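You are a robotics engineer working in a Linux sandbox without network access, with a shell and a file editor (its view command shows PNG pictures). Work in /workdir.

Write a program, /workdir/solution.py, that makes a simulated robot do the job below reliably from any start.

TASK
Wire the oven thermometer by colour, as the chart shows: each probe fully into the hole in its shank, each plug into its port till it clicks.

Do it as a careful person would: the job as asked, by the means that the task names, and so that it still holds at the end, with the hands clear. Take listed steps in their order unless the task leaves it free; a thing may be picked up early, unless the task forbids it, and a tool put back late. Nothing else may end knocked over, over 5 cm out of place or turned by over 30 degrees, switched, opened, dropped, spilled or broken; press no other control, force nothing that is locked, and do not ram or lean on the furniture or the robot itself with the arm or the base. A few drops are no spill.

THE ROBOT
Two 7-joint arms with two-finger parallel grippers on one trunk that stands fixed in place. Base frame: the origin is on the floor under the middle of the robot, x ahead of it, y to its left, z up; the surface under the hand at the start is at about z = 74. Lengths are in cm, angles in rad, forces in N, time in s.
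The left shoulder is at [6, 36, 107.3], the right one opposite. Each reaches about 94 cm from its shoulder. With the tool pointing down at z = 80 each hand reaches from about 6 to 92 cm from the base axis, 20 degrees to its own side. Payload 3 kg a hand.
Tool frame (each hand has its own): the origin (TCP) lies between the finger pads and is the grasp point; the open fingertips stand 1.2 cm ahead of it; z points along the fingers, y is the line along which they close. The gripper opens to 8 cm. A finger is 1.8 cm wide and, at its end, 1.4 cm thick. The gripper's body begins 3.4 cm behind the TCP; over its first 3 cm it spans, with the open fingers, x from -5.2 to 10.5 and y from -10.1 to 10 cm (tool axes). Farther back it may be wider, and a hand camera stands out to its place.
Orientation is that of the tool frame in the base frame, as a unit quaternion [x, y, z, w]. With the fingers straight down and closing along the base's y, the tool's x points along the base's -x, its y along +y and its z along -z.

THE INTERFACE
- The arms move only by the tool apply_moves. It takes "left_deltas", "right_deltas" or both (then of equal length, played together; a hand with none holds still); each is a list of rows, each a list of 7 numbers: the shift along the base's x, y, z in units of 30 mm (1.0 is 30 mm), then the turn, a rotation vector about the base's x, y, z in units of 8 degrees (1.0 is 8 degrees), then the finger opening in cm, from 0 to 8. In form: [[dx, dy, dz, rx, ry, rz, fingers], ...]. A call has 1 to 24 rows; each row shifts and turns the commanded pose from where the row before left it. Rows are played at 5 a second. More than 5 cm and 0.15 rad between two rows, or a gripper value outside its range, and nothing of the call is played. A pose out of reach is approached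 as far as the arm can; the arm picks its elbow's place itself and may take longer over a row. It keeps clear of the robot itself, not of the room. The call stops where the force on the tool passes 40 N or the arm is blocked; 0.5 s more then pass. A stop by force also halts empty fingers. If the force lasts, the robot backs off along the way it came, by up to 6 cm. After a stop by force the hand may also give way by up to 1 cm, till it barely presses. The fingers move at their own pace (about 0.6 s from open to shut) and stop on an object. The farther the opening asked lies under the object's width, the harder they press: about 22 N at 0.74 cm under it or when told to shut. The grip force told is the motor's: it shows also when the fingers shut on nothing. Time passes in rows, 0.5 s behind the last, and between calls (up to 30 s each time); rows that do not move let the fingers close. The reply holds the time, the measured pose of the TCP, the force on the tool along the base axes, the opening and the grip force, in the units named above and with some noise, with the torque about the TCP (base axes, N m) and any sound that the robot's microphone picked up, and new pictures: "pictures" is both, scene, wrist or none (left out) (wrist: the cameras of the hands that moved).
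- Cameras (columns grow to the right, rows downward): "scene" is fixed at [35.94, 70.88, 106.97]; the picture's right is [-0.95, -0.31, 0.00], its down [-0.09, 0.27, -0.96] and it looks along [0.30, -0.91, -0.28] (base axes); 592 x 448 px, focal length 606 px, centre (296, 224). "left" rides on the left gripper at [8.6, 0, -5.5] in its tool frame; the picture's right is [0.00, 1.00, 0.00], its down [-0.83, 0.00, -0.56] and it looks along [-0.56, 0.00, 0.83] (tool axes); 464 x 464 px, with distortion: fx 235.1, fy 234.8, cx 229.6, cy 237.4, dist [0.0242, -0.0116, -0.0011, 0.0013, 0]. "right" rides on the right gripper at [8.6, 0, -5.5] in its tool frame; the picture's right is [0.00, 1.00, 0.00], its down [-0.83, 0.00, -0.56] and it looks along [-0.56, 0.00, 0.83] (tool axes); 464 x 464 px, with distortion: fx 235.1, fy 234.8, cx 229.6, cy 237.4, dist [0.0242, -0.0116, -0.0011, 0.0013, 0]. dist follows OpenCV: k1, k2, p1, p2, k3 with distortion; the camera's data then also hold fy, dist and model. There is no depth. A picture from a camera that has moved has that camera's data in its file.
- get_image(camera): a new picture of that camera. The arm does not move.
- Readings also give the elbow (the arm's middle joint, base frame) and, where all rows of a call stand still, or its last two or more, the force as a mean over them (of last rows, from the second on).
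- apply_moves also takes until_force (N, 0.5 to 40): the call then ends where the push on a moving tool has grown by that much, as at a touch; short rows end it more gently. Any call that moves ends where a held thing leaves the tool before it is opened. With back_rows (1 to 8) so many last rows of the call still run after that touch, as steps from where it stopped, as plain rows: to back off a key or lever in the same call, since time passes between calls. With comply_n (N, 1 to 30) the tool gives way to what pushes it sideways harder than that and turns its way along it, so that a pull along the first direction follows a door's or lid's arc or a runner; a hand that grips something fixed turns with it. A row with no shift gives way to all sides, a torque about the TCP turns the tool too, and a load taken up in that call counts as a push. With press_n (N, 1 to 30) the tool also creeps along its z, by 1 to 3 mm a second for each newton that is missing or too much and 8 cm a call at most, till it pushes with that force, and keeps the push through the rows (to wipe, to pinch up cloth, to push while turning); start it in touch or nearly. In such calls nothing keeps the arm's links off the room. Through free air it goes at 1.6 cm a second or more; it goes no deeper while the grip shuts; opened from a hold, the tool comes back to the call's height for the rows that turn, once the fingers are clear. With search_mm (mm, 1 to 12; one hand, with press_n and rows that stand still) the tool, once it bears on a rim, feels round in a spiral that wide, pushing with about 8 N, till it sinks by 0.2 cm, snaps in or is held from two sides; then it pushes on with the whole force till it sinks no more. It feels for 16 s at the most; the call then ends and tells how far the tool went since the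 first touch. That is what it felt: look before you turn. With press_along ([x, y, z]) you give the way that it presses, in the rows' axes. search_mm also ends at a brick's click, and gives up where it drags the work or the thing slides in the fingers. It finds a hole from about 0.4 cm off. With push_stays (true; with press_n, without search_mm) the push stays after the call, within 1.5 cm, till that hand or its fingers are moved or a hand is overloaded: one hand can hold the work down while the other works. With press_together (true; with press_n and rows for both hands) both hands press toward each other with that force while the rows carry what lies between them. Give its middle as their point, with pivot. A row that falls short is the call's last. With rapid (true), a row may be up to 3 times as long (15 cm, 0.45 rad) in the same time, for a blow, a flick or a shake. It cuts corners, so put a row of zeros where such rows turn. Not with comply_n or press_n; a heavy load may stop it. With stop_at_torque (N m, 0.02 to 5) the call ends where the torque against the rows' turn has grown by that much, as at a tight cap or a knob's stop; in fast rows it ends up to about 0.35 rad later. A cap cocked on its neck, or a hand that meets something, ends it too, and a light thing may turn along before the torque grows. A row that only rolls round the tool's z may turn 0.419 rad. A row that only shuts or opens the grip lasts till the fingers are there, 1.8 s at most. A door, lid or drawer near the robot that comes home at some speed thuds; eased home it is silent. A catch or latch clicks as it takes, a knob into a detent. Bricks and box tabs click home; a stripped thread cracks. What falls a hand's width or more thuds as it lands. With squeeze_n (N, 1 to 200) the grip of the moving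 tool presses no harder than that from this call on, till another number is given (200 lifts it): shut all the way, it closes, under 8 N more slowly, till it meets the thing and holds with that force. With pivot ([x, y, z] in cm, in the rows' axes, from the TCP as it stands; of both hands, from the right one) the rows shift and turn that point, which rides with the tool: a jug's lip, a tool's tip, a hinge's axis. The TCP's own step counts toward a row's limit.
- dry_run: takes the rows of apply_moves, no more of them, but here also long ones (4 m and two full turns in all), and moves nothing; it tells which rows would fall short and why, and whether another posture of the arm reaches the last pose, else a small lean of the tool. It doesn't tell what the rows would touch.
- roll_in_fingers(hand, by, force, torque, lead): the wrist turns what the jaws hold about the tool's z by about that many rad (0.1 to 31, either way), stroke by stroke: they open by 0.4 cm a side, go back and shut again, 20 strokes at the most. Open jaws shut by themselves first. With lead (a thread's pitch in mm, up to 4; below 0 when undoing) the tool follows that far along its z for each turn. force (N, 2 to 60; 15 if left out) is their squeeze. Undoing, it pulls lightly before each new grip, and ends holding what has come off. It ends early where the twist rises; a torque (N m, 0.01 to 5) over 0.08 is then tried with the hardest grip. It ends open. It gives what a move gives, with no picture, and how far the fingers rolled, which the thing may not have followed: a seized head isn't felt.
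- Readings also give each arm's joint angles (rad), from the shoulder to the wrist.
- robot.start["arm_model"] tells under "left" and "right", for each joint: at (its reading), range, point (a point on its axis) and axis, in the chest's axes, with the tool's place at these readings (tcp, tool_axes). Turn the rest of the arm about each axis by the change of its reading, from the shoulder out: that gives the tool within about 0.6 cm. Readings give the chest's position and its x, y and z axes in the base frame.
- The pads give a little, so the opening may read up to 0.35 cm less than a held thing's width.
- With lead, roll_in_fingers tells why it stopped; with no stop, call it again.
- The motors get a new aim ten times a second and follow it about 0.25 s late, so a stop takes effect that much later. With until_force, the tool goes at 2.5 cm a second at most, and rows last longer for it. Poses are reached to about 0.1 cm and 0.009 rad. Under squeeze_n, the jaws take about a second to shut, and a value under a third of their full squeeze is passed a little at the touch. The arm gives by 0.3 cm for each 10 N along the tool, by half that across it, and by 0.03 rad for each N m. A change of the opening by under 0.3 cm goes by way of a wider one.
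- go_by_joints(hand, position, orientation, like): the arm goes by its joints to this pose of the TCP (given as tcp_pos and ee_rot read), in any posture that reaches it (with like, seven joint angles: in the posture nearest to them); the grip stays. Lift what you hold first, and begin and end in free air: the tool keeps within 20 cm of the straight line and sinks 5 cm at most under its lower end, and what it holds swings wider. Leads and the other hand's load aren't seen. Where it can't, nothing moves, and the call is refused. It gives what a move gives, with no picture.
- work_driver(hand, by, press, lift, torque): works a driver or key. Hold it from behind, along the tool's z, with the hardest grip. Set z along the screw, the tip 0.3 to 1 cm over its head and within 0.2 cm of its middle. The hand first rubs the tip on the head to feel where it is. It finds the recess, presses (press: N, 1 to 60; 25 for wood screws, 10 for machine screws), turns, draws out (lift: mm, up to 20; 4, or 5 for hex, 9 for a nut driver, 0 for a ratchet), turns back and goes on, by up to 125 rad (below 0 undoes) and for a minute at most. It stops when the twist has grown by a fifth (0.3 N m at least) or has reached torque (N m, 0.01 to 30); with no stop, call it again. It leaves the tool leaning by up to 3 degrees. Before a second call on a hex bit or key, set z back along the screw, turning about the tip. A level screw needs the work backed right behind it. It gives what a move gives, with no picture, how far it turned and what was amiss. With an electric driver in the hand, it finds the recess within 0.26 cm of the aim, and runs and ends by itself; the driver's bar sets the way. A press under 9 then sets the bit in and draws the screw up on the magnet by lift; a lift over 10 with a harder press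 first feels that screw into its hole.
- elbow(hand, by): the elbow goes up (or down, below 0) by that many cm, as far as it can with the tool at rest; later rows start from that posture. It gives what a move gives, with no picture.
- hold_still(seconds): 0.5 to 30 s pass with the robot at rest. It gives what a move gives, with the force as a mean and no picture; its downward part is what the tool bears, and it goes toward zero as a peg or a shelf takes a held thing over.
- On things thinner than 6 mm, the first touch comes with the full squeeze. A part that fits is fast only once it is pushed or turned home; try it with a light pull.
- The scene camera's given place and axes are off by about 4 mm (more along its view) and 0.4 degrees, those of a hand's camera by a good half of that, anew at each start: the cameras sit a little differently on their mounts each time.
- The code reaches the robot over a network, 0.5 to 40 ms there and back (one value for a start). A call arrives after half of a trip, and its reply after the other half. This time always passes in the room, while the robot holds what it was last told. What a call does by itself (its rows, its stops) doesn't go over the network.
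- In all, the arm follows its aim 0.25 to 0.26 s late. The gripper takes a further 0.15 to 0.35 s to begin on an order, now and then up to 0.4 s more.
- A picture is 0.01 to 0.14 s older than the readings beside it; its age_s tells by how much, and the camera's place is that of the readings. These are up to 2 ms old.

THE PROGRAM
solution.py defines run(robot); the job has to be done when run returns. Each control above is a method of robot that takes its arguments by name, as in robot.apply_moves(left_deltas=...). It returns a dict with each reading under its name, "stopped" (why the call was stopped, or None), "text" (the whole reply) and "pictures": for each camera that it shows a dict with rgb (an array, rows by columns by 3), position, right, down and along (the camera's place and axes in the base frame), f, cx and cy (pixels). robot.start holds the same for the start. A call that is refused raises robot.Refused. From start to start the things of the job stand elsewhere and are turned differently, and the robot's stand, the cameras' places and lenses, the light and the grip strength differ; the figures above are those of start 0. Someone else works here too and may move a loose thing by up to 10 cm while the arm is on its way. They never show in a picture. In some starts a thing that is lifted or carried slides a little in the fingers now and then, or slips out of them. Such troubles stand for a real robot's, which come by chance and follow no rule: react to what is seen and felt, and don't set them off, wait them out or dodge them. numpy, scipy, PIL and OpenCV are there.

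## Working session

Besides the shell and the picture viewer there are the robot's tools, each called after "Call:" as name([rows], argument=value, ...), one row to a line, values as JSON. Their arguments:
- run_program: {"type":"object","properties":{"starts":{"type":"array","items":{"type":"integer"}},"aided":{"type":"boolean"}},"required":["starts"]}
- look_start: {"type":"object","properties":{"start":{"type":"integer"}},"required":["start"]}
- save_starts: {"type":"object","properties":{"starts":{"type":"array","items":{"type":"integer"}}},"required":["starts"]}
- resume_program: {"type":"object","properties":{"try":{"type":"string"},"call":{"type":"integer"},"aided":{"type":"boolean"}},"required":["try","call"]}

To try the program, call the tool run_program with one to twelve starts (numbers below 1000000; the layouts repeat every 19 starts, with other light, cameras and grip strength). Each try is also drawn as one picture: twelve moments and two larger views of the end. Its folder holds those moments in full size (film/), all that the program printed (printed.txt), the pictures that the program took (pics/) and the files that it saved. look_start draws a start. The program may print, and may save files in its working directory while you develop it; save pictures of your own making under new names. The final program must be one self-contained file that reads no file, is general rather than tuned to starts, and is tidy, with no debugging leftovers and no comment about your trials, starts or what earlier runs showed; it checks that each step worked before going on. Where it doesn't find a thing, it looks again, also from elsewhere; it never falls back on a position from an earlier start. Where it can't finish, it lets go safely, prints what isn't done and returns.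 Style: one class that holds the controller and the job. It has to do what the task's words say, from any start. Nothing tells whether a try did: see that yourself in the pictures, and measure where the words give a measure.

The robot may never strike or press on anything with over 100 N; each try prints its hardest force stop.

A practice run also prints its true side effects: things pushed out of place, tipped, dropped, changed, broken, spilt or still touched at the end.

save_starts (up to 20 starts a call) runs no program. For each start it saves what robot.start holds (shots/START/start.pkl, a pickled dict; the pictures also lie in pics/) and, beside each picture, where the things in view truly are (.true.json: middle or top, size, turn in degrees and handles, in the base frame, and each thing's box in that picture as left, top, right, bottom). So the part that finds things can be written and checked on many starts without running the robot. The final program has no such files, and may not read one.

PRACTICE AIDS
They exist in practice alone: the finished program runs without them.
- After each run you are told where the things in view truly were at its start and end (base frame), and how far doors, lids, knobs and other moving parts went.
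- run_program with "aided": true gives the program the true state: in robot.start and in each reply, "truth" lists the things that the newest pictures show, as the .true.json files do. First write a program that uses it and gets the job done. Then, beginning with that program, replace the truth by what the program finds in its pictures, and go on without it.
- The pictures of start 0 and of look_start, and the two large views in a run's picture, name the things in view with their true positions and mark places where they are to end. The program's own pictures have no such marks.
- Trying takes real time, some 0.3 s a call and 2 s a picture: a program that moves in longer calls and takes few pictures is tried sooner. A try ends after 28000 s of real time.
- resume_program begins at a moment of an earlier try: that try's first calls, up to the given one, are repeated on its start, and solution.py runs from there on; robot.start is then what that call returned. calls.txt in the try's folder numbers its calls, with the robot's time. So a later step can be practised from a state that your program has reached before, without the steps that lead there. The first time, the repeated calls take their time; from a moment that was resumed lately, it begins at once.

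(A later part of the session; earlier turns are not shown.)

```bash
cd /workdir && sed -n 1,520p src/d_job.py
```

```text
# ----------------------------------------------------------------------------------------------------- the hand

def box_points(xs, ys, zs):
    return np.array(list(itertools.product(xs, ys, zs)), float)


def finger_points(opening):
    parts = [box_points((-wide, 0, wide), side * (opening / 2 + np.array([0, thick / 2, thick])), [z])
             for side in (-1, 1) for wide, thick, z in ((0.9, 1.45, 1.2), (0.9, 1.5, -0.4), (1.1, 2.1, -1.9))]
    return np.vstack(parts)


BODY_POINTS = np.vstack([
    box_points((-1.9, 0, 1.9), np.linspace(-10.1, 10.1, 25), [-3.4]),
    box_points((-2.7, 2.7), np.linspace(-10.1, 10.1, 25), [-5.0]),
    box_points((-3.2, 3.2), np.linspace(-10.1, 10.1, 21), (-7.0, -9.0)),
    box_points((-5.2, -4), (-1.5, 0, 1.5), (-4.5, -6.3, -8.1)),
    *(box_points([x], (-2.1, -0.7, 0.7, 2.1), [z]) for x, z in ((9.6, -4.9), (11, -6.9), (7.6, -6.2), (5.5, -7))),
    *(heading(np.arange(0, 360, 20.0)) * 6 - UP * z for z in (12, 15, 18, 21, 24, 27))])


def other_hand(hand):
    return HANDS[1 - HANDS.index(hand)]


def wrist_turns_to(hand, yaw):
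    return -185 < yaw * SIDE[hand] < 90


def between(start, end, share):
    """A pose is the TCP's place, its yaw and its tilt."""
    return tuple(a + share * (b - a) for a, b in zip(start, end))


def at_height(pose, height):
    return np.array([*pose[0][:2], height]), pose[1], pose[2]


def in_tool(peg, tcp, axes):
    return changed(peg, shoulder=(peg.shoulder - tcp) @ axes, way=peg.way @ axes)


def box_distance(points, middle, back, half):
    """Signed distance to a level box whose first axis lies along `back`."""
    local = np.abs((points - middle) @ np.column_stack([back, np.cross(UP, back), UP])) - half
    return np.linalg.norm(np.maximum(local, 0), axis=-1) + np.minimum(local.max(-1), 0)


def segment_distance(points, start, end):
    span = end - start
    share = np.clip((points - start) @ span / (span @ span + 1e-9), 0, 1)
    return np.linalg.norm(points - start - share[..., None] * span, axis=-1)


# ------------------------------------------------------------------------------------------------------- the job

class Wiring:
    LEAN = 45
    OPEN, PINCH_OPEN = 2.5, 2.2
    TAKE_BEHIND = {"probe": 3.0, "plug": 1.9}
    HOVER = 4.0
    MAP_STEP = 0.25

    def __init__(self, robot):
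        self.robot = robot
        self.reading = robot.start
        self.opening = {hand: 8.0 for hand in HANDS}
        self.yaw = {hand: 0.0 for hand in HANDS}
        self.mount = {hand: np.zeros(6) for hand in HANDS}
        self.table = 74.0
        self.ports = self.holes = None
        self.seated = set()
        self.lying = {}
        self.snapped = False
        self.map_grid = self.clutter = self.cords = self.clutter_gap = self.cord_gap = None

    # ------------------------------------------------------------------------------------------------ moving

    def tcp(self, hand):
        return np.array(self.reading[hand + "_tcp_pos"], float)

    def axes(self, hand):
        return Rotation.from_quat(self.reading[hand + "_ee_rot"]).as_matrix()

    def pose(self, hand):
        """The TCP's place, its yaw (counted on past half a turn) and its tilt."""
        axes = self.axes(hand)
        yaw = self.yaw[hand] + wrapped(yaw_of(axes[:, 1]) - 90 - self.yaw[hand])
        return self.tcp(hand), yaw, float(np.degrees(np.arctan2(axes[:, 2] @ heading(yaw), -axes[2, 2])))

    def rows(self, hand, poses, step, turn):
        """Rows that lead from where the hand is through these poses."""
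        last, place, axes = self.pose(hand), self.tcp(hand), self.axes(hand)
        rows = []
        for pose in poses:
            angle = np.hypot(pose[1] - last[1], pose[2] - last[2])
            count = int(np.ceil(max(distance(pose[0], last[0]) / step, angle / turn, 1)))
            for share in np.arange(1, count + 1) / count:
                next_place, yaw, tilt = between(last, pose, share)
                next_axes = tool_axes(yaw, tilt)
                turn_by = Rotation.from_matrix(next_axes @ axes.T).as_rotvec(degrees=True)
                rows.append([float(v) for v in (*(next_place - place) / 3, *turn_by / 8, self.opening[hand])])
                place, axes = next_place, next_axes
            last = pose
        return rows

    def send(self, hand, rows, **options):
        self.reading = self.robot.apply_moves(**{hand + "_deltas": rows}, **options)
        self.yaw[hand] = self.pose(hand)[1]
        self.snapped = self.snapped or any("heard" in line and "snap" in line for line in self.reading["text"].split("\n"))
        return self.reading

    def rest(self, hand, count=1, **options):
        return self.send(hand, [[0.0] * 6 + [float(self.opening[hand])]] * count, **options)

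    def move(self, hand, *poses, step=2.6, turn=7.0, **options):
        """Goes through the poses; tells whether the hand arrived."""
        rows = self.rows(hand, poses, step, turn)
        for first in range(0, len(rows), 22):
            if self.send(hand, rows[first:first + 22], **options)["stopped"]:
                "until_force" in options or dev("stopped", hand, poses[-1], self.tcp(hand), self.reading["stopped"][:160])  # DEV
                return False
        place, yaw, tilt = self.pose(hand)
        if not (distance(place, poses[-1][0]) < 0.6 and np.hypot(yaw - poses[-1][1], tilt - poses[-1][2]) < 4):  # DEV
            dev("short", hand, poses[-1], self.pose(hand), self.reading[hand + "_joint angles"])  # DEV
        return distance(place, poses[-1][0]) < 0.6 and np.hypot(yaw - poses[-1][1], tilt - poses[-1][2]) < 4

    def shift(self, hand, by, **options):
        place, yaw, tilt = self.pose(hand)
        return self.move(hand, (place + by, yaw, tilt), **options)

    def grip(self, hand, opening):
        self.opening[hand] = opening
        return self.rest(hand, 2)[hand + "_grip_width"]

    def high(self, pose):
        """The pose raised to the height at which the hand and what it holds pass over everything."""
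        return at_height(pose, max(pose[0][2], self.table + 17.5))

    def way_to(self, hand, pose):
        return [self.high(self.pose(hand)), self.high(pose), pose]

    def travel(self, hand, pose, **options):
        return self.move(hand, *self.way_to(hand, pose), **options)

    def reaches(self, hand, poses):
        for step in (10, 20, 40):
            rows = self.rows(hand, poses, step, 3 * step)
            if len(rows) <= 24:
                break
        try:
            text = self.robot.dry_run(**{hand + "_deltas": rows})["text"]
        except self.robot.Refused:
            return False
        if "every row is in reach" not in text:  # DEV
            dev("unreached", hand, poses[-1], text[:230])  # DEV
        return "every row is in reach" in text

    def within_arm(self, hand, pose):
        """A quick test of whether the arm is long enough for the pose."""
        shoulder = np.array(self.robot.start["chest position"]) + [6, 36 * SIDE[hand], 0]
        axes = tool_axes(pose[1], pose[2])
        wrist = pose[0] - 20.7 * axes[:, 2]
        back = shoulder - wrist
        level = back - axes[:, 2] * (back @ axes[:, 2])
        return 36 < np.linalg.norm(back - 8.8 * unit(level)) < 70

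    def park(self, hand):
        """Takes the hand out of the other's way, with the arm in the posture it had at the start."""
        middle = self.row()[0] if self.ports else np.array([58.0, 0, 0])
        place = np.array([52, middle[1] + 30 * SIDE[hand], self.table + 27])
        self.travel(hand, (place, 0, 0))
        home = self.robot.start[hand + "_joint angles"]
        if np.abs(np.subtract(self.reading[hand + "_joint angles"], home)).max() > 1.3:
            dev("posture", hand, self.reading[hand + "_joint angles"])  # DEV
            try:
                self.reading = self.robot.go_by_joints(hand=hand, position=[float(v) for v in place],
                                                       orientation=[0.0, 1.0, 0.0, 0.0], like=list(home))
                self.yaw[hand] = 0.0
            except self.robot.Refused:
                pass

    # ----------------------------------------------------------------------------------------------- looking

    def look(self, hand):
        reply = self.rest(hand, pictures="wrist")
        dev_view(self, hand, reply)  # DEV
        return make_view(reply["pictures"][hand], self.tcp(hand), self.axes(hand), reply[hand + "_grip_width"],
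                         self.mount[hand])

    def view_pose(self, hand, target, yaw, tilt, away):
        """The pose that has the target a little above the picture's middle, leaning otherwise if out of reach."""
        poses = []
        for lean in tilt + np.array(sorted(range(-20, 46, 3), key=lambda ease: abs(ease - 1))) - 1:
            axes = tool_axes(yaw, lean)
            sight = axes @ CAMERA_AXES @ unit([0, -0.12, 1])
            poses.append((target - sight * away - axes @ CAMERA_PLACE, yaw, lean))
        fit = (pose for pose in poses if self.within_arm(hand, pose) and self.within_arm(hand, self.high(pose))
               and pose[0][2] > min(poses[0][0][2] - 1, self.table + 13))
        return next(fit, None)

    def look_at(self, hand, target, yaw, tilt, away):
        poses = (self.view_pose(hand, target, turned, tilt, away) for turned in (yaw, yaw / 2, 0, -30 * SIDE[hand]))
        pose = next((pose for pose in poses if pose), None)
        if pose:
            self.travel(hand, pose)
        return self.look(hand)

    def row(self):
        """The middle of the row of ports, and the level direction from the thermometer's display toward it."""
        middle, yaw, _ = row_pose(self.ports)
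        return middle, heading(yaw - 90)

    def tin(self):
        """The middle of the row of holes, and the level direction from the holes toward the bones."""
        middle, yaw, _ = row_pose(self.holes)
        return middle, heading(yaw - 90)

    def socket(self, colour, kind):
        return (self.holes if kind == "probe" else self.ports)[colour]

    def find_thermometer(self):
        for hand in HANDS:
            view = make_view(self.robot.start["pictures"][hand], self.tcp(hand), self.axes(hand), 8, self.mount[hand])
            self.ports = self.ports or find_ports(view, self.table)
        for hand in HANDS:
            for x, y in ((60, 8), (48, 16), (66, 22)):
                if not self.ports:
                    view = self.look_at(hand, np.array([x, y * SIDE[hand], self.table]), 0, -15, 32)
                    self.ports = find_ports(view, self.table)
            self.park(hand)
        return bool(self.ports)

    def calibrate(self):
        """Looks at ports and holes from several sides with both hands, to place them and the cameras exactly."""
        views = {hand: [] for hand in HANDS}
        holes = None
        for hand in HANDS:
            for yaw, tilt, away in ((0, -12, 21), (-70, -34, 22), (-100, 0, 20), (-40, 15, 19), (30, 10, 21),
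                                    (55, -35, 22)):
                middle, back = self.row()
                view = self.look_at(hand, middle + back * (2 if tilt < -20 else 5), yaw * SIDE[hand], tilt, away)
                views[hand].append(view)
                if not holes:
                    self.ports = find_ports(view, self.table) or self.ports
                    holes = find_holes(view, self.table, self.ports)
            self.park(hand)
        fit = holes and fit_mounts(views, self.ports, holes)
        if fit:
            self.mount, self.ports, self.holes = fit
            self.table = self.row()[0][2] - PORT_HEIGHT
            dev_calibrated(self)  # DEV
        return bool(fit)

    def update_sockets(self, view):
        """Places the ports and the free holes anew from a view from above; tells whether all were seen."""
        ports = find_ports(view, self.table) or self.ports
        fits = [fit_disc(view, colour, ports[colour]) for colour in COLOURS]
        clear = np.array([quality > 0.5 for _, quality in fits])
        if clear.sum() >= 2:
            _, _, ranks = row_pose(ports)
            design = np.column_stack([np.ones(4), ranks - 1.5])
            weight = np.array([quality ** 4 for _, quality in fits]) * clear
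            middle, way = np.linalg.lstsq(design * weight[:, None],
                                          np.array([place for place, _ in fits]) * weight[:, None], rcond=None)[0]
            self.ports = dict(zip(COLOURS, port_row(middle, yaw_of(way), ranks)))
        seen = clear.sum() >= 2
        for colour in COLOURS:
            if (colour, "probe") not in self.seated:
                place, quality = fit_hole(view, self.holes[colour], 1.8)
                seen = seen and quality > 0.55
                if quality > 0.55:
                    self.holes[colour] = place
        return seen

    def check_sockets(self, hand):
        for yaw, away in ((0, 22), (-35, 24), (30, 30)):
            middle, back = self.row()
            view = self.look_at(hand, middle + back * 4, yaw * SIDE[hand], -14, away)
            if self.update_sockets(view):
                return True
        return False

    def update_map(self, view):
        """Notes where the view shows something other than the bare table: bulky clutter, and cords or pegs."""
        if self.map_grid is None:
            self.map_grid = level_grid([*self.row()[0][:2], self.table + 0.3], 60, self.MAP_STEP)
            self.clutter, self.cords = np.zeros((2, *self.map_grid.shape[:2]), bool)
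        grid = self.map_grid
        seen = (sample(view, view.seen, grid) > 0.99) & (unit(view.eye - grid)[..., 2] > 0.55)
        warmth = cv2.GaussianBlur(sample(view, view.warmth, grid), (0, 0), 1.5)
        tint = np.max([sample(view, view.tint[colour], grid) for colour in COLOURS], 0)
        foreign = seen & ((warmth < 0.25 * np.median(warmth[seen])) | (tint > 0.5))
        bulky = cv2.morphologyEx(foreign.astype(np.uint8), cv2.MORPH_OPEN, np.ones((10, 10), np.uint8)) > 0
        thin = cv2.morphologyEx(tint, cv2.MORPH_TOPHAT, np.ones((9, 9), np.uint8)) > 0.14
        self.clutter[seen], self.cords[seen] = bulky[seen], thin[seen]
        self.clutter &= self.known_distance(grid + UP) > 5.5
        self.clutter_gap, self.cord_gap = (cv2.distanceTransform((~mask).astype(np.uint8), cv2.DIST_L2, 5) * self.MAP_STEP
                                           for mask in (self.clutter, self.cords))

    def on_map(self, layer, points):
        cells = np.clip(np.round((points - self.map_grid[0, 0]) / self.MAP_STEP).astype(int), 0, len(layer) - 1)
        return layer[cells[..., 1], cells[..., 0]]

    def look_alikes(self, colour):
        """Places of things in this colour that are no lying pegs."""
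        places = [self.ports[colour], self.holes[colour] + self.tin()[1] * TIE_DISTANCE + UP * (TIE_HEIGHT - HOLE_HEIGHT)]
        return places + [self.socket(colour, kind) + UP * height for kind in KINDS if (colour, kind) in self.seated
                         for height in (1, GRIP[kind] - 0.5)]

    def note_pegs(self, view, middle, mistaken):
        """Notes the loose pegs that the view shows."""
        for key, peg in list(self.lying.items()):
            if sample(view, view.seen, peg.shoulder + np.outer([1, -5], peg.way)).min() > 0.5:
                del self.lying[key]
        hole_middle, back = self.tin()
        for colour in COLOURS:
            if all((colour, kind) in self.seated for kind in KINDS):
                continue
            for peg in find_pegs(view, colour, self.table + RADIUS, middle, 32):
                place, key = grip_middle(peg), (colour, peg.kind)
                if (key in self.seated or (place - hole_middle) @ back > 14
                        or any(segment_distance(other, view.eye, place) < 1.5 for other in self.look_alikes(colour))
                        or any(distance(other[:2], place[:2]) < 2 for other in mistaken)
                        or sample(view, view.seen, peg.shoulder + np.outer([0.5, -GRIP[peg.kind] - 0.5], peg.way)).min() < 0.5):
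                    continue
                peg.rating -= 0.25 * (self.on_map(self.clutter_gap, place) < 1) + 0.2 * (self.known_distance(place) < 0.5)
                if peg.rating > (self.lying[key].rating if key in self.lying else 0.42):
                    self.lying[key] = peg

    def search(self, hand, colour, kind, mistaken):
        """Looks over the table for the peg, first on the hand's own side, then farther afield."""
        for x, y in ((1, 20), (-10, 14), (12, 17), (3, 0), (0, 34), (0, -18)):
            middle = np.array([self.row()[0][0] + x, self.tin()[0][1] + y * SIDE[hand], self.table])
            looker = hand if y >= 0 else other_hand(hand)
            if looker != hand:
                self.park(hand)
            self.opening[looker] = 8.0
            view = self.look_at(looker, middle, 0, -22, 29)
            if looker != hand:
                self.park(looker)
            self.update_map(view)
            self.lying.pop((colour, kind), None)
            self.note_pegs(view, middle, mistaken)
            dev_map(self, view)  # DEV
            if (colour, kind) in self.lying:
                return self.lying[colour, kind]
        return None

    def nearest_hand(self, hand, peg):
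        return hand if (peg.shoulder[1] - self.row()[0][1]) * SIDE[hand] > -8 else other_hand(hand)

    def inspect(self, hand, peg):
        """Places the peg exactly from near by. Gives it, or None where it isn't there, and a view of it."""
        if self.known_distance(peg.shoulder + np.outer(np.linspace(1, -GRIP[peg.kind] - 1, 5), peg.way)).min() > 0.9:
            if self.can_take(hand, peg, 0.5):
                self.opening[hand] = self.OPEN
                place, yaw, tilt = self.take_pose(peg)
                self.travel(hand, (place + UP * 4, yaw, tilt))
                view = self.look(hand)
            else:
                view = self.look_at(hand, grip_middle(peg), 0, -22, 20)
            for seen in find_pegs(view, peg.colour, self.table + RADIUS, grip_middle(peg), 12):
                if seen.kind == peg.kind and seen.rating > 0.72:
                    return seen, view
        return self.inspect_in_depth(hand, peg)

    def inspect_in_depth(self, hand, peg):
        """Places a peg that may lie on something from two views, one on either side of it."""
        middle, still = grip_middle(peg), np.zeros(3)
        self.opening[hand] = 8.0
        views = [self.look_at(hand, middle + unit(np.cross(UP, peg.way)) * aside, 0, -25, 23) for aside in (-5, 5)]
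        found = []
        for height in self.table + RADIUS + np.array([0, 0.8, 1.6, 2.4, 3.2, 4.2, 5.2, 6.2]):
            for guess in find_pegs(views[0], peg.colour, height, middle, 7)[:2]:
                free = [(axis, still) for axis in np.eye(3)] + [(still, UP * 0.5), (still, np.cross(UP, guess.way) * 0.6)]
                found += [refine_peg(views, changed(guess, kind=kind), free, 0.45) for kind in KINDS]
        best = max((one for one in found if one.kind == peg.kind), key=lambda one: one.rating, default=None)
        dev("depth", best and (best.rating, best.shoulder, best.way, dev_error(best)))  # DEV
        if best is None or best.rating < 0.5 or any(
                one.rating > best.rating + 0.05 and axis_distance(best, grip_middle(one)) < 0.8 for one in found):
            return None, views[0]
        flat = self.refit_flat(views, best)
        return (flat if flat.rating > best.rating - 0.06 else best), views[0]

    def refit_flat(self, views, peg):
        """Places the peg anew, taken to lie flat on the table near where it was."""
        flat = changed(peg, way=unit(peg.way * [1, 1, 0]), shoulder=np.array([*peg.shoulder[:2], self.table + RADIUS]))
        still = np.zeros(3)
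        return refine_peg(views, flat, [((1, 0, 0), still), ((0, 1, 0), still), (still, UP * 0.5)], 0.25)

    @staticmethod
    def crowding(view, peg, spots, wide):
        """For spots along the peg's axis: how plainly a cord or another peg shows between pads this wide apart."""
        side = unit(np.cross(UP, peg.way))
        along = np.asarray(spots, float)[:, None, None] + np.linspace(-1.05, 1.05, 15)[:, None]
        across = np.linspace(-wide / 2, wide / 2, 23)
        points = peg.shoulder + along[..., None] * peg.way + across[:, None] * side
        bulk = np.where((along < 0.5) & (along > -GRIP[peg.kind] - 0.6), RADIUS + 0.3, 0.55)
        own = np.abs(across) < np.where(along < -GRIP[peg.kind] - RELIEF, wide, bulk)
        seen = sample(view, cv2.erode(view.seen, np.ones((7, 7), np.uint8)), points) > 0.5
        shown = [(sample(view, thin_tint(view, colour, peg.shoulder), points)) * (seen & ~(own & (colour == peg.colour)))
                 for colour in COLOURS]
        return np.sort(np.max(shown, 0).reshape(len(along), -1))[:, -6]

    # ---------------------------------------------------------------------------------------------- planning

    def known_distance(self, points):
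        """Distance to the thermometer, the tin's rim, the shanks, the standing pegs and the chart behind the tin."""
        middle, back = self.row()
        gaps = [box_distance(points, middle - back * 1.7 - UP * 1.6, back, [3.75, 6.75, 1.6])]
        middle, back = self.tin()
        height = points[..., 2] - self.table
        outline = box_distance(points * [1, 1, 0], middle * [1, 1, 0] + back * 2.8, back, [8.6, 14.3, 50])
        gaps.append(np.hypot(outline, np.maximum(height - 2.6, 0)) - 0.3)
        for hole in self.holes.values():
            core = hole - UP * 2.75
            gaps += [segment_distance(points, core - back * 0.9, core + back * 2.5) - 2.75,
                     segment_distance(points, core, core + back * 9) - 1.4]
        for colour, kind in self.seated:
            foot = self.socket(colour, kind)
            gaps.append(segment_distance(points, foot, foot + UP * (GRIP[kind] + RELIEF)) - RADIUS)
        gaps.append(np.maximum(13.5 + 0.15 * height - (points - middle) @ back,
                               np.abs((points - middle) @ np.cross(UP, back)) - 23))
        return np.min(gaps, 0)

    def clearance(self, pose, opening, peg, clutter=True, carried=()):
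        """The least gap between the hand, with the points that it carries, and all on the table but this peg."""
        points = pose[0] + np.vstack([finger_points(opening), BODY_POINTS, *carried]) @ tool_axes(pose[1], pose[2]).T
        gap = self.known_distance(points).min()
        if clutter:
            over = np.maximum(points[:, 2] - self.table - 3.3, 0)
            gap = min(gap, np.hypot(self.on_map(self.clutter_gap, points), over).min())
        for key, other in self.lying.items():
            if key != (peg.colour, peg.kind):
                gap = min(gap, axis_distance(other, points).min() - RADIUS + 0.3)
        return gap

    def room_between(self, start, end, held):
        """The least gap on the straight way between two poses, with a peg in the fingers."""
        carried = held.shoulder + np.outer(np.linspace(-GRIP[held.kind] - RELIEF, METAL[held.kind], 8), held.way)
        return min(self.clearance(between(start, end, share), 2 * RADIUS, held, carried=carried)
                   for share in np.linspace(0, 1, 12))

    def take_pose(self, peg):
        """The leaning pose in which the flat peg is taken to be set in."""
        place = peg.shoulder - peg.way * self.TAKE_BEHIND[peg.kind]
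        return np.array([*place[:2], self.table + 1.57]), yaw_of(-peg.way), -self.LEAN

    def can_take(self, hand, peg, room):
        pose = self.take_pose(peg)
        return (-100 < pose[1] * SIDE[hand] < 60 and self.within_arm(hand, self.high(pose)) and self.within_arm(hand, pose)
                and self.clearance(pose, self.OPEN, peg) > room)

    def strain(self, plug, tail):
        """How much a move of the plug's tail to this place risks pulling at a shank that its cord has caught on."""
        hole, back = self.holes[plug.colour], self.tin()[1]
        now = plug.shoulder - plug.way * (GRIP["plug"] + RELIEF)
        risks = []
        for other in self.holes.values():
            if distance(other, hole) < 1.5 * HOLE_PITCH and distance(other, now) < distance(hole, now) + 0.1:
                for catch in (other, other + back * 9 - UP * 3):
                    free = CORD - 3 - distance(catch, hole + UP * 5)
                    before, after = distance(catch, now), distance(catch, tail)
                    risks.append(0.25 * max(0, after - before) + 1.5 * max(0, after - max(before, free)))
        return max(risks)

    def free_places(self, hand, mover, peg, least):
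        """For each heading, the handiest pose at least this far off in which the peg lies clear and well for `hand`."""
        middle = self.row()[0]
        length = GRIP[peg.kind] + RELIEF
        tail = peg.shoulder - peg.way * length
        anchor = tail - peg.way * 10
        tethered = peg.kind == "plug" and (peg.colour, "probe") in self.seated
        others = [grip_middle(other) for key, other in self.lying.items() if key != (peg.colour, peg.kind)]
        bed = box_points(np.arange(-length - 1, METAL[peg.kind] + 0.5, 0.8), (-1.2, 0, 1.2), [0])
        places = []
        for yaw in (-75, -55, -35, -15, 5, 25):
            way = -heading(yaw * SIDE[hand])
            spread = bed @ np.array([way, np.cross(UP, way), UP])
            options = []
            for x, y in itertools.product(np.arange(-24, 8, 1.5), np.arange(-8, 36, 1.5)):
                shoulder = np.array([middle[0] + x, middle[1] + y * SIDE[hand], self.table + RADIUS])
                rear = shoulder - way * length
                gap = min(self.on_map(layer, shoulder + spread).min() for layer in (self.cord_gap, self.clutter_gap))
                if gap > 0.2 and distance(shoulder, peg.shoulder) > least:
                    cost = 0.2 * distance(rear, tail) + 0.3 * max(0, 10 - distance(rear, anchor)) + 3 * max(0, 1 - gap)
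                    cost += (abs(wrapped(yaw_of(way) - yaw_of(rear - anchor))) / 35) ** 2 + 0.3 * max(0, 38 - shoulder[0])
                    cost += sum(3 * max(0, 1 - segment_distance(other, tail, rear) / 3) for other in others)
                    cost += self.strain(peg, rear) + 0.2 * max(0, 11 - y) if tethered else 0.6 * max(0, 13 - y)
                    options.append((cost, changed(peg, shoulder=shoulder, way=way)))
            places += itertools.islice(
                ((cost, place) for cost, place in sorted(options, key=lambda option: option[0])
                 if self.known_distance(place.shoulder + spread).min() > 1
                 and self.within_arm(mover, (place.shoulder, 0, 0)) and self.can_take(hand, place, 1.2)), 1)
        return sorted(places, key=lambda option: option[0])

    # ---------------------------------------------------------------------------------------------- handling

    def lower(self, hand, pose, force=4.0):
        """Goes the last way down to the pose, gently; gives how far above it the hand ended."""
        place, yaw, tilt = pose
        if self.tcp(hand)[2] > place[2] + 1.6:
            self.move(hand, (place + UP * 1.2, yaw, tilt), step=0.5, until_force=force + 2)
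        if self.tcp(hand)[2] < place[2] + 1.6:
            self.move(hand, pose, step=0.2, until_force=force)
        return self.tcp(hand)[2] - place[2]

    def back_away(self, hand):
        """Opens the fingers a little and rises."""
        if self.opening[hand] < self.OPEN:
            self.grip(hand, self.OPEN)
        self.shift(hand, UP * 4, step=1.3)

    def pinches(self, hand, peg, view):
        """Spots along the peg with a pose for pinching it there from above, those clearest of cords first."""
        spots = np.concatenate([np.arange(-GRIP[peg.kind] + 0.1, 0, 0.3), np.arange(1.1, METAL[peg.kind] + 0.1, 0.3)])
        crowding = self.crowding(view, peg, spots, 2.2)
        dev("crowding", crowding.round(1))  # DEV
```

```bash
cd /workdir && sed -n 520,800p src/d_job.py
```

```text
        dev("crowding", crowding.round(1))  # DEV
        near = np.array([np.max(crowding * np.exp(-np.abs(spots - spot) / 1.5)) for spot in spots])
        costs = 4 * (crowding > 0.4) + 2 * near + 0.15 * np.abs(spots + GRIP[peg.kind] / 2) + 0.6 * (spots > 0)
        best = {}
        for (spot, cost), half_turns, tilt in itertools.product(zip(spots, costs), (-2, -1, 0, 1, 2), (0, 20, -20)):
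            place = peg.shoulder + peg.way * spot
            reach = 1.2 * np.cos(np.radians(tilt)) + 0.9 * abs(np.sin(np.radians(tilt)))
            place[2] = max(place[2] - 0.36 - abs(tilt) / 120, self.table + 0.1) + reach
            pose = place, yaw_of(-peg.way) + 180 * half_turns, tilt
            if wrist_turns_to(hand, pose[1]) and self.within_arm(hand, pose):
                gap = self.clearance(pose, self.PINCH_OPEN, peg, clutter=False)
                cost += abs(pose[1]) / 120 + abs(tilt) / 30 + 6 * max(0, 0.7 - gap)
                if cost < best.get((half_turns, tilt), [np.inf])[0]:
                    best[half_turns, tilt] = cost, spot, pose
        return list(best.values())

    def relocate(self, hand, mover, peg, view, least):
        """`mover` pinches the peg from above and lays it down well for `hand`; gives where it should lie, or None."""
        plans = []
        for (effort, spot, pose), (cost, place), turns in itertools.product(
                self.pinches(mover, peg, view), self.free_places(hand, mover, peg, least), (0, -1, 1)):
            turn = wrapped(yaw_of(place.way) - yaw_of(peg.way)) + 360 * turns
            above = (pose[0] - peg.shoulder - peg.way * spot)[2] + 0.06
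            down = place.shoulder + place.way * spot + UP * above, pose[1] + turn, pose[2]
            if abs(turn) < 240 and wrist_turns_to(mover, down[1]):
                plans.append((effort + cost + abs(down[1]) / 120 + abs(turn) / 120, pose, down, place))
        for _, pose, down, place in sorted(plans, key=lambda plan: plan[0])[:12]:
            if self.reaches(mover, [*self.way_to(mover, pose), at_height(down, down[0][2] + 4), down]):
                break
        else:
            dev("no plan", len(plans))  # DEV
            return None
        self.opening[mover] = self.PINCH_OPEN
        self.travel(mover, at_height(pose, pose[0][2] + 4))
        laid = self.lower(mover, pose) < 0.3 and self.grip(mover, 0.0) > 0.12
        dev("relocate", (pose[0] - peg.shoulder) @ peg.way, pose, down, laid, self.reading[mover + "_grip_width"])  # DEV
        if laid:
            held = in_tool(peg, pose[0], tool_axes(pose[1], pose[2]))
            for lift, room in ((1.8, 0.5), (4, 1.2), (7, 1.5), (11, 2), (16, 0)):
                over = [at_height(end, pose[0][2] + lift) for end in (pose, down)]
                if self.room_between(*over, held) > room:
                    break
            dev("lift", lift)  # DEV
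            self.move(mover, *over, at_height(down, min(over[1][0][2], down[0][2] + 3)), step=1.2)
            laid = self.reading[mover + "_grip_width"] > 0.12 and self.lower(mover, down, 3.0) < 1
        self.back_away(mover)
        return place if laid else None

    def take(self, hand, peg):
        """Takes the flat peg with the leaning hand; gives how it lies in the tool frame, or None."""
        pose = self.take_pose(peg)
        self.opening[hand] = self.OPEN
        if distance(self.tcp(hand), pose[0] + UP * 4) > 1.5:
            self.travel(hand, (pose[0] + UP * 4, *pose[1:]))
        if self.lower(hand, pose) < 0.22 and 1.0 < self.grip(hand, 0.0) < 1.4:
            peg = self.refit_flat([self.look(hand)], peg)
            held = in_tool(peg, self.tcp(hand), self.axes(hand))
            shoulder, way = held.shoulder, held.way
            dev("took", self.reading[hand + "_grip_width"], peg.rating, shoulder, way, dev_error(peg))  # DEV
            if peg.rating > 0.5 and abs(shoulder[1]) < 0.25 and abs(way[1]) < 0.08:
                return changed(peg, shoulder=shoulder * [1, 0, 1], way=unit(way * [1, 0, 1]))
        dev("take failed", self.tcp(hand) - pose[0], self.reading[hand + "_grip_width"])  # DEV
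        self.back_away(hand)
        return None

    def fetch(self, hand, colour, kind):
        """Finds the peg, frees it if need be and takes it; gives how it lies in the tool frame, or None."""
        peg, mistaken, failed = None, [], False
        for _ in range(8):
            expected = peg or self.search(hand, colour, kind, mistaken)
            if expected is None:
                return None
            mover = self.nearest_hand(hand, expected)
            if mover != hand:
                self.park(hand)
            peg, view = self.inspect(mover, expected)
            if peg is None:
                dev("mistaken", colour, kind, expected.shoulder, expected.rating)  # DEV
                mistaken.append(grip_middle(expected))
            else:
                self.lying[colour, kind] = peg
                self.update_map(view)
                crowded = self.crowding(view, peg, np.linspace(-GRIP[kind] - 1, -1, 4), 2.8).max() > 0.4
                flat = abs(peg.way[2]) < 1e-3 and abs(peg.shoulder[2] - self.table - RADIUS) < 1e-3
                handy = flat and mover == hand and self.can_take(hand, peg, 0.4)
                dev("found", colour, kind, expected.rating, peg.rating, peg.shoulder, yaw_of(-peg.way), dev_error(peg), "crowding", self.crowding(view, peg, np.linspace(-GRIP[kind] - 1, -1, 4), 2.8), "flat", flat, "handy", handy)  # DEV
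                if handy and not crowded and not failed and self.reaches(hand, [self.take_pose(peg)]):
                    held = self.take(hand, peg)
                    if held:
                        return held
                    peg, failed = None, True
                else:
                    peg, failed = self.relocate(hand, mover, peg, view, 8 if crowded else 2), False
            if mover != hand:
                self.park(mover)
        return None

    def over_socket(self, held, yaw, height):
        """The pose that holds the peg upright with its tip this high over its socket."""
        tilt = float(np.degrees(np.arctan2(held.way[0], held.way[2])))
        tip = held.shoulder + held.way * METAL[held.kind]
        return self.socket(held.colour, held.kind) + UP * height - tool_axes(yaw, tilt) @ tip, yaw, tilt

    def approach(self, hand, held):
        """The lowest clear way to over the socket from the hand's own side, with the roomiest heading in reach."""
        best = {"probe": -45, "plug": -62}[held.kind]
        options = []
        for yaw in np.arange(-95, 30, 6) * SIDE[hand]:
            seat = self.over_socket(held, yaw, -METAL[held.kind])
            body = seat[0] + BODY_POINTS @ tool_axes(*seat[1:]).T
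            options.append((abs(yaw * SIDE[hand] - best) / 40 - 2 * min(self.known_distance(body).min(), 1.0), yaw, seat))
        for _, yaw, seat in sorted(options, key=lambda option: option[0])[:10]:
            hover = self.over_socket(held, yaw, self.HOVER)
            for height in np.linspace(hover[0][2] + 0.5, max(hover[0][2] + 0.5, self.table + 17.5), 4):
                path = [at_height(self.pose(hand), height), at_height((hover[0] - heading(yaw) * 5, *hover[1:]), height)]
                if self.room_between(*path, held) > 2:
                    break
            if self.reaches(hand, [*path, hover, seat]):
                dev("carry", height - self.table)  # DEV
                return [*path, hover]
        return None

    def draw_out(self, hand, held):
        """Lifts the peg a little; draws a probe forward, out from under any cord that lies across its own."""
        start = at_height(self.pose(hand), self.tcp(hand)[2] + 1.8)
        ends = [(start[0] - heading(start[1]) * far, *start[1:]) for far in (7, 5, 3) if held.kind == "probe"]
        clear = (end for end in ends if self.within_arm(hand, self.high(end)) and self.room_between(start, end, held) > 0.5)
        self.move(hand, start, *itertools.islice(clear, 1), step=1.0)

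    def watch(self, watcher, held):
        """Brings the other hand's camera to where it sees the peg over its socket from the side."""
        target = self.socket(held.colour, held.kind) + UP * (self.HOVER + METAL[held.kind])
        rise = np.radians({"probe": 22, "plug": 13}[held.kind])
        self.opening[watcher] = 8.0
        for yaw in np.array([-55, -45, -68, -35]) * SIDE[watcher]:
            eye = target + 26 * (UP * np.sin(rise) - heading(yaw) * np.cos(rise))
            pose = eye - tool_axes(yaw, 22) @ CAMERA_PLACE, yaw, 22
            if self.within_arm(watcher, pose) and self.travel(watcher, pose):
                return True
        return False

    def refit_held(self, hand, view, held):
        """How the peg lies in the fingers now."""
        tcp, axes = self.tcp(hand), self.axes(hand)
        peg = changed(held, shoulder=tcp + axes @ held.shoulder, way=axes @ held.way)
        dev_held(self, hand, view, peg)  # DEV
        peg = refine_peg([view], peg, [(peg.way, np.zeros(3))], 0.4)
        dev("held", peg.rating, ((peg.shoulder - tcp) @ axes - held.shoulder) @ held.way, dev_error(peg), self.reading[hand + "_grip_width"])  # DEV
        return changed(peg, shoulder=(peg.shoulder - tcp) @ axes, way=peg.way @ axes)

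    def recheck_socket(self, view, colour, kind):
        """Corrects the socket's place from the view on the way down to it; tells whether it is still there."""
        known = self.socket(colour, kind)
        place, quality = fit_hole(view, known, 1.2) if kind == "probe" else fit_disc(view, colour, known)
        dev("socket", quality, place - known)  # DEV
        if quality < 0.5:
            return False
        known += (place - known) * (0.6 if distance(place, known) < 0.15 else 1)
        return True

    def press_home(self, hand, held, yaw):
        """Lowers the peg into its socket. Gives whether it went in at all, and whether it is home."""
        self.snapped = False
        metal = METAL[held.kind]
        seat = self.over_socket(held, yaw, -metal)

        def depth():
            return metal - (self.tcp(hand) - seat[0])[2]

        if self.move(hand, self.over_socket(held, yaw, 0.5), step=0.5, until_force=4):
            self.move(hand, self.over_socket(held, yaw, 0.3))
            self.move(hand, self.over_socket(held, yaw, -min(metal, 1.3)), step=0.15, until_force=3)
        dev("met", (self.tcp(hand) - seat[0])[:2], depth())  # DEV
        if depth() < -0.5:
            return False, False
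        if depth() < (0.8 if held.kind == "probe" else 0.36):
            self.rest(hand, 5, press_n=13, press_along=[0, 0, -1], search_mm=4)
            dev("searched", (self.tcp(hand) - seat[0])[:2], depth(), self.snapped, self.reading[hand + "_contact_force"])  # DEV
        elif not self.snapped:
            self.shift(hand, UP * (depth() - metal - 0.3), step=0.2, until_force=17)
            dev("pushed", (self.tcp(hand) - seat[0])[:2], depth(), self.snapped, self.reading[hand + "_contact_force"])  # DEV
        entered = self.snapped or (1.0 if held.kind == "probe" else 0.55) < depth() < metal + 0.5
        for force in (15, 20, 26):
            if entered and not self.snapped:
                self.rest(hand, 14, press_n=force, press_along=[0, 0, -1])
                dev("pressed", force, (self.tcp(hand) - seat[0])[:2], depth(), self.snapped)  # DEV
        if entered:
            self.socket(held.colour, held.kind)[:2] += (self.tcp(hand) - seat[0])[:2]
        return entered, self.snapped

    def set_in(self, hand, held):
        """Carries the held peg to its socket and presses it in. Gives whether it went in, and whether it is home."""
        self.draw_out(hand, held)
        self.watch(other_hand(hand), held)
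        self.look(other_hand(hand))  # DEV
        for _ in range(3):
            path = self.approach(hand, held)
            if path is None or not self.move(hand, *path, step=2.2) or self.reading[hand + "_grip_width"] < 0.9:
                break
            view = self.look(hand)
            held = self.refit_held(hand, view, held)
            self.look(other_hand(hand))  # DEV
            dev_watch(self, hand, held)  # DEV
            if not self.recheck_socket(view, held.colour, held.kind):
                self.check_sockets(hand)
                continue
            entered, home = self.press_home(hand, held, path[-1][1])
            if entered:
                return entered, home
            self.shift(hand, UP * 4, step=1.0)
        return False, False

    def ease_off(self, hand):
        """Gives way till the hand no longer presses on anything."""
        for _ in range(3):
            force = np.array(self.rest(hand, 2)[hand + "_contact_force"])
            dev("ease", force)  # DEV
            if np.linalg.norm(force) < 3:
                break
            axes = self.axes(hand)
            give = axes @ (force @ axes * [0.015, 0.015, 0.03])
            self.send(hand, [[*map(float, give / 3), 0.0, 0.0, 0.0, self.opening[hand]]])

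    def let_go(self, hand):
        """Leaves the seated peg backward along the fingers."""
        self.ease_off(hand)
        self.grip(hand, 2.3)
        self.shift(hand, -6 * self.axes(hand)[:, 2], step=1.2)
        self.look(other_hand(hand))  # DEV

    def put_down(self, hand, held, taken_from):
        """Lays the held peg flat again, in a free place near where it was."""
        if self.reading[hand + "_grip_width"] > 0.12:
            place, yaw, tilt = self.take_pose([*self.free_places(hand, hand, taken_from, 0), (0, taken_from)][0][1])
            self.travel(hand, (place + UP * 5, yaw, tilt), step=2.0)
            self.lower(hand, (place + UP * 0.05, yaw, tilt), 2.0)
        self.back_away(hand)

    def connect(self, hand, colour, kind):
        held = self.fetch(hand, colour, kind)
        if held is None:
            return False
        taken_from = self.lying.pop((colour, kind))
        entered, home = self.set_in(hand, held)
        dev("RESULT", colour, kind, entered, home)  # DEV
        if entered:
            self.seated.add((colour, kind))
            self.let_go(hand)
        else:
            self.put_down(hand, held, taken_from)
        self.park(other_hand(hand))
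        return entered

    def work(self):
        if not (self.find_thermometer() and any(self.calibrate() for _ in range(3))):
            print("Not done: the thermometer and the shanks were not found; nothing was wired.")
            return
        for kind in KINDS:
            order = sorted(COLOURS, key=lambda colour: self.socket(colour, kind)[1])
            for hand, colours in (("left", order[2:]), ("right", order[1::-1])):
                self.opening[hand] = 8.0
                if self.seated:
                    self.check_sockets(hand)
                for colour in colours:
                    for _ in range(3):
                        if self.connect(hand, colour, kind):
                            break
                self.park(hand)
        self.look_at("left", self.row()[0] + self.row()[1] * 4 + UP * 2, 0, 20, 22)  # DEV
        self.park("left")  # DEV
        print("Seated:", len(self.seated))


def run(robot):
    Wiring(robot).work()
```

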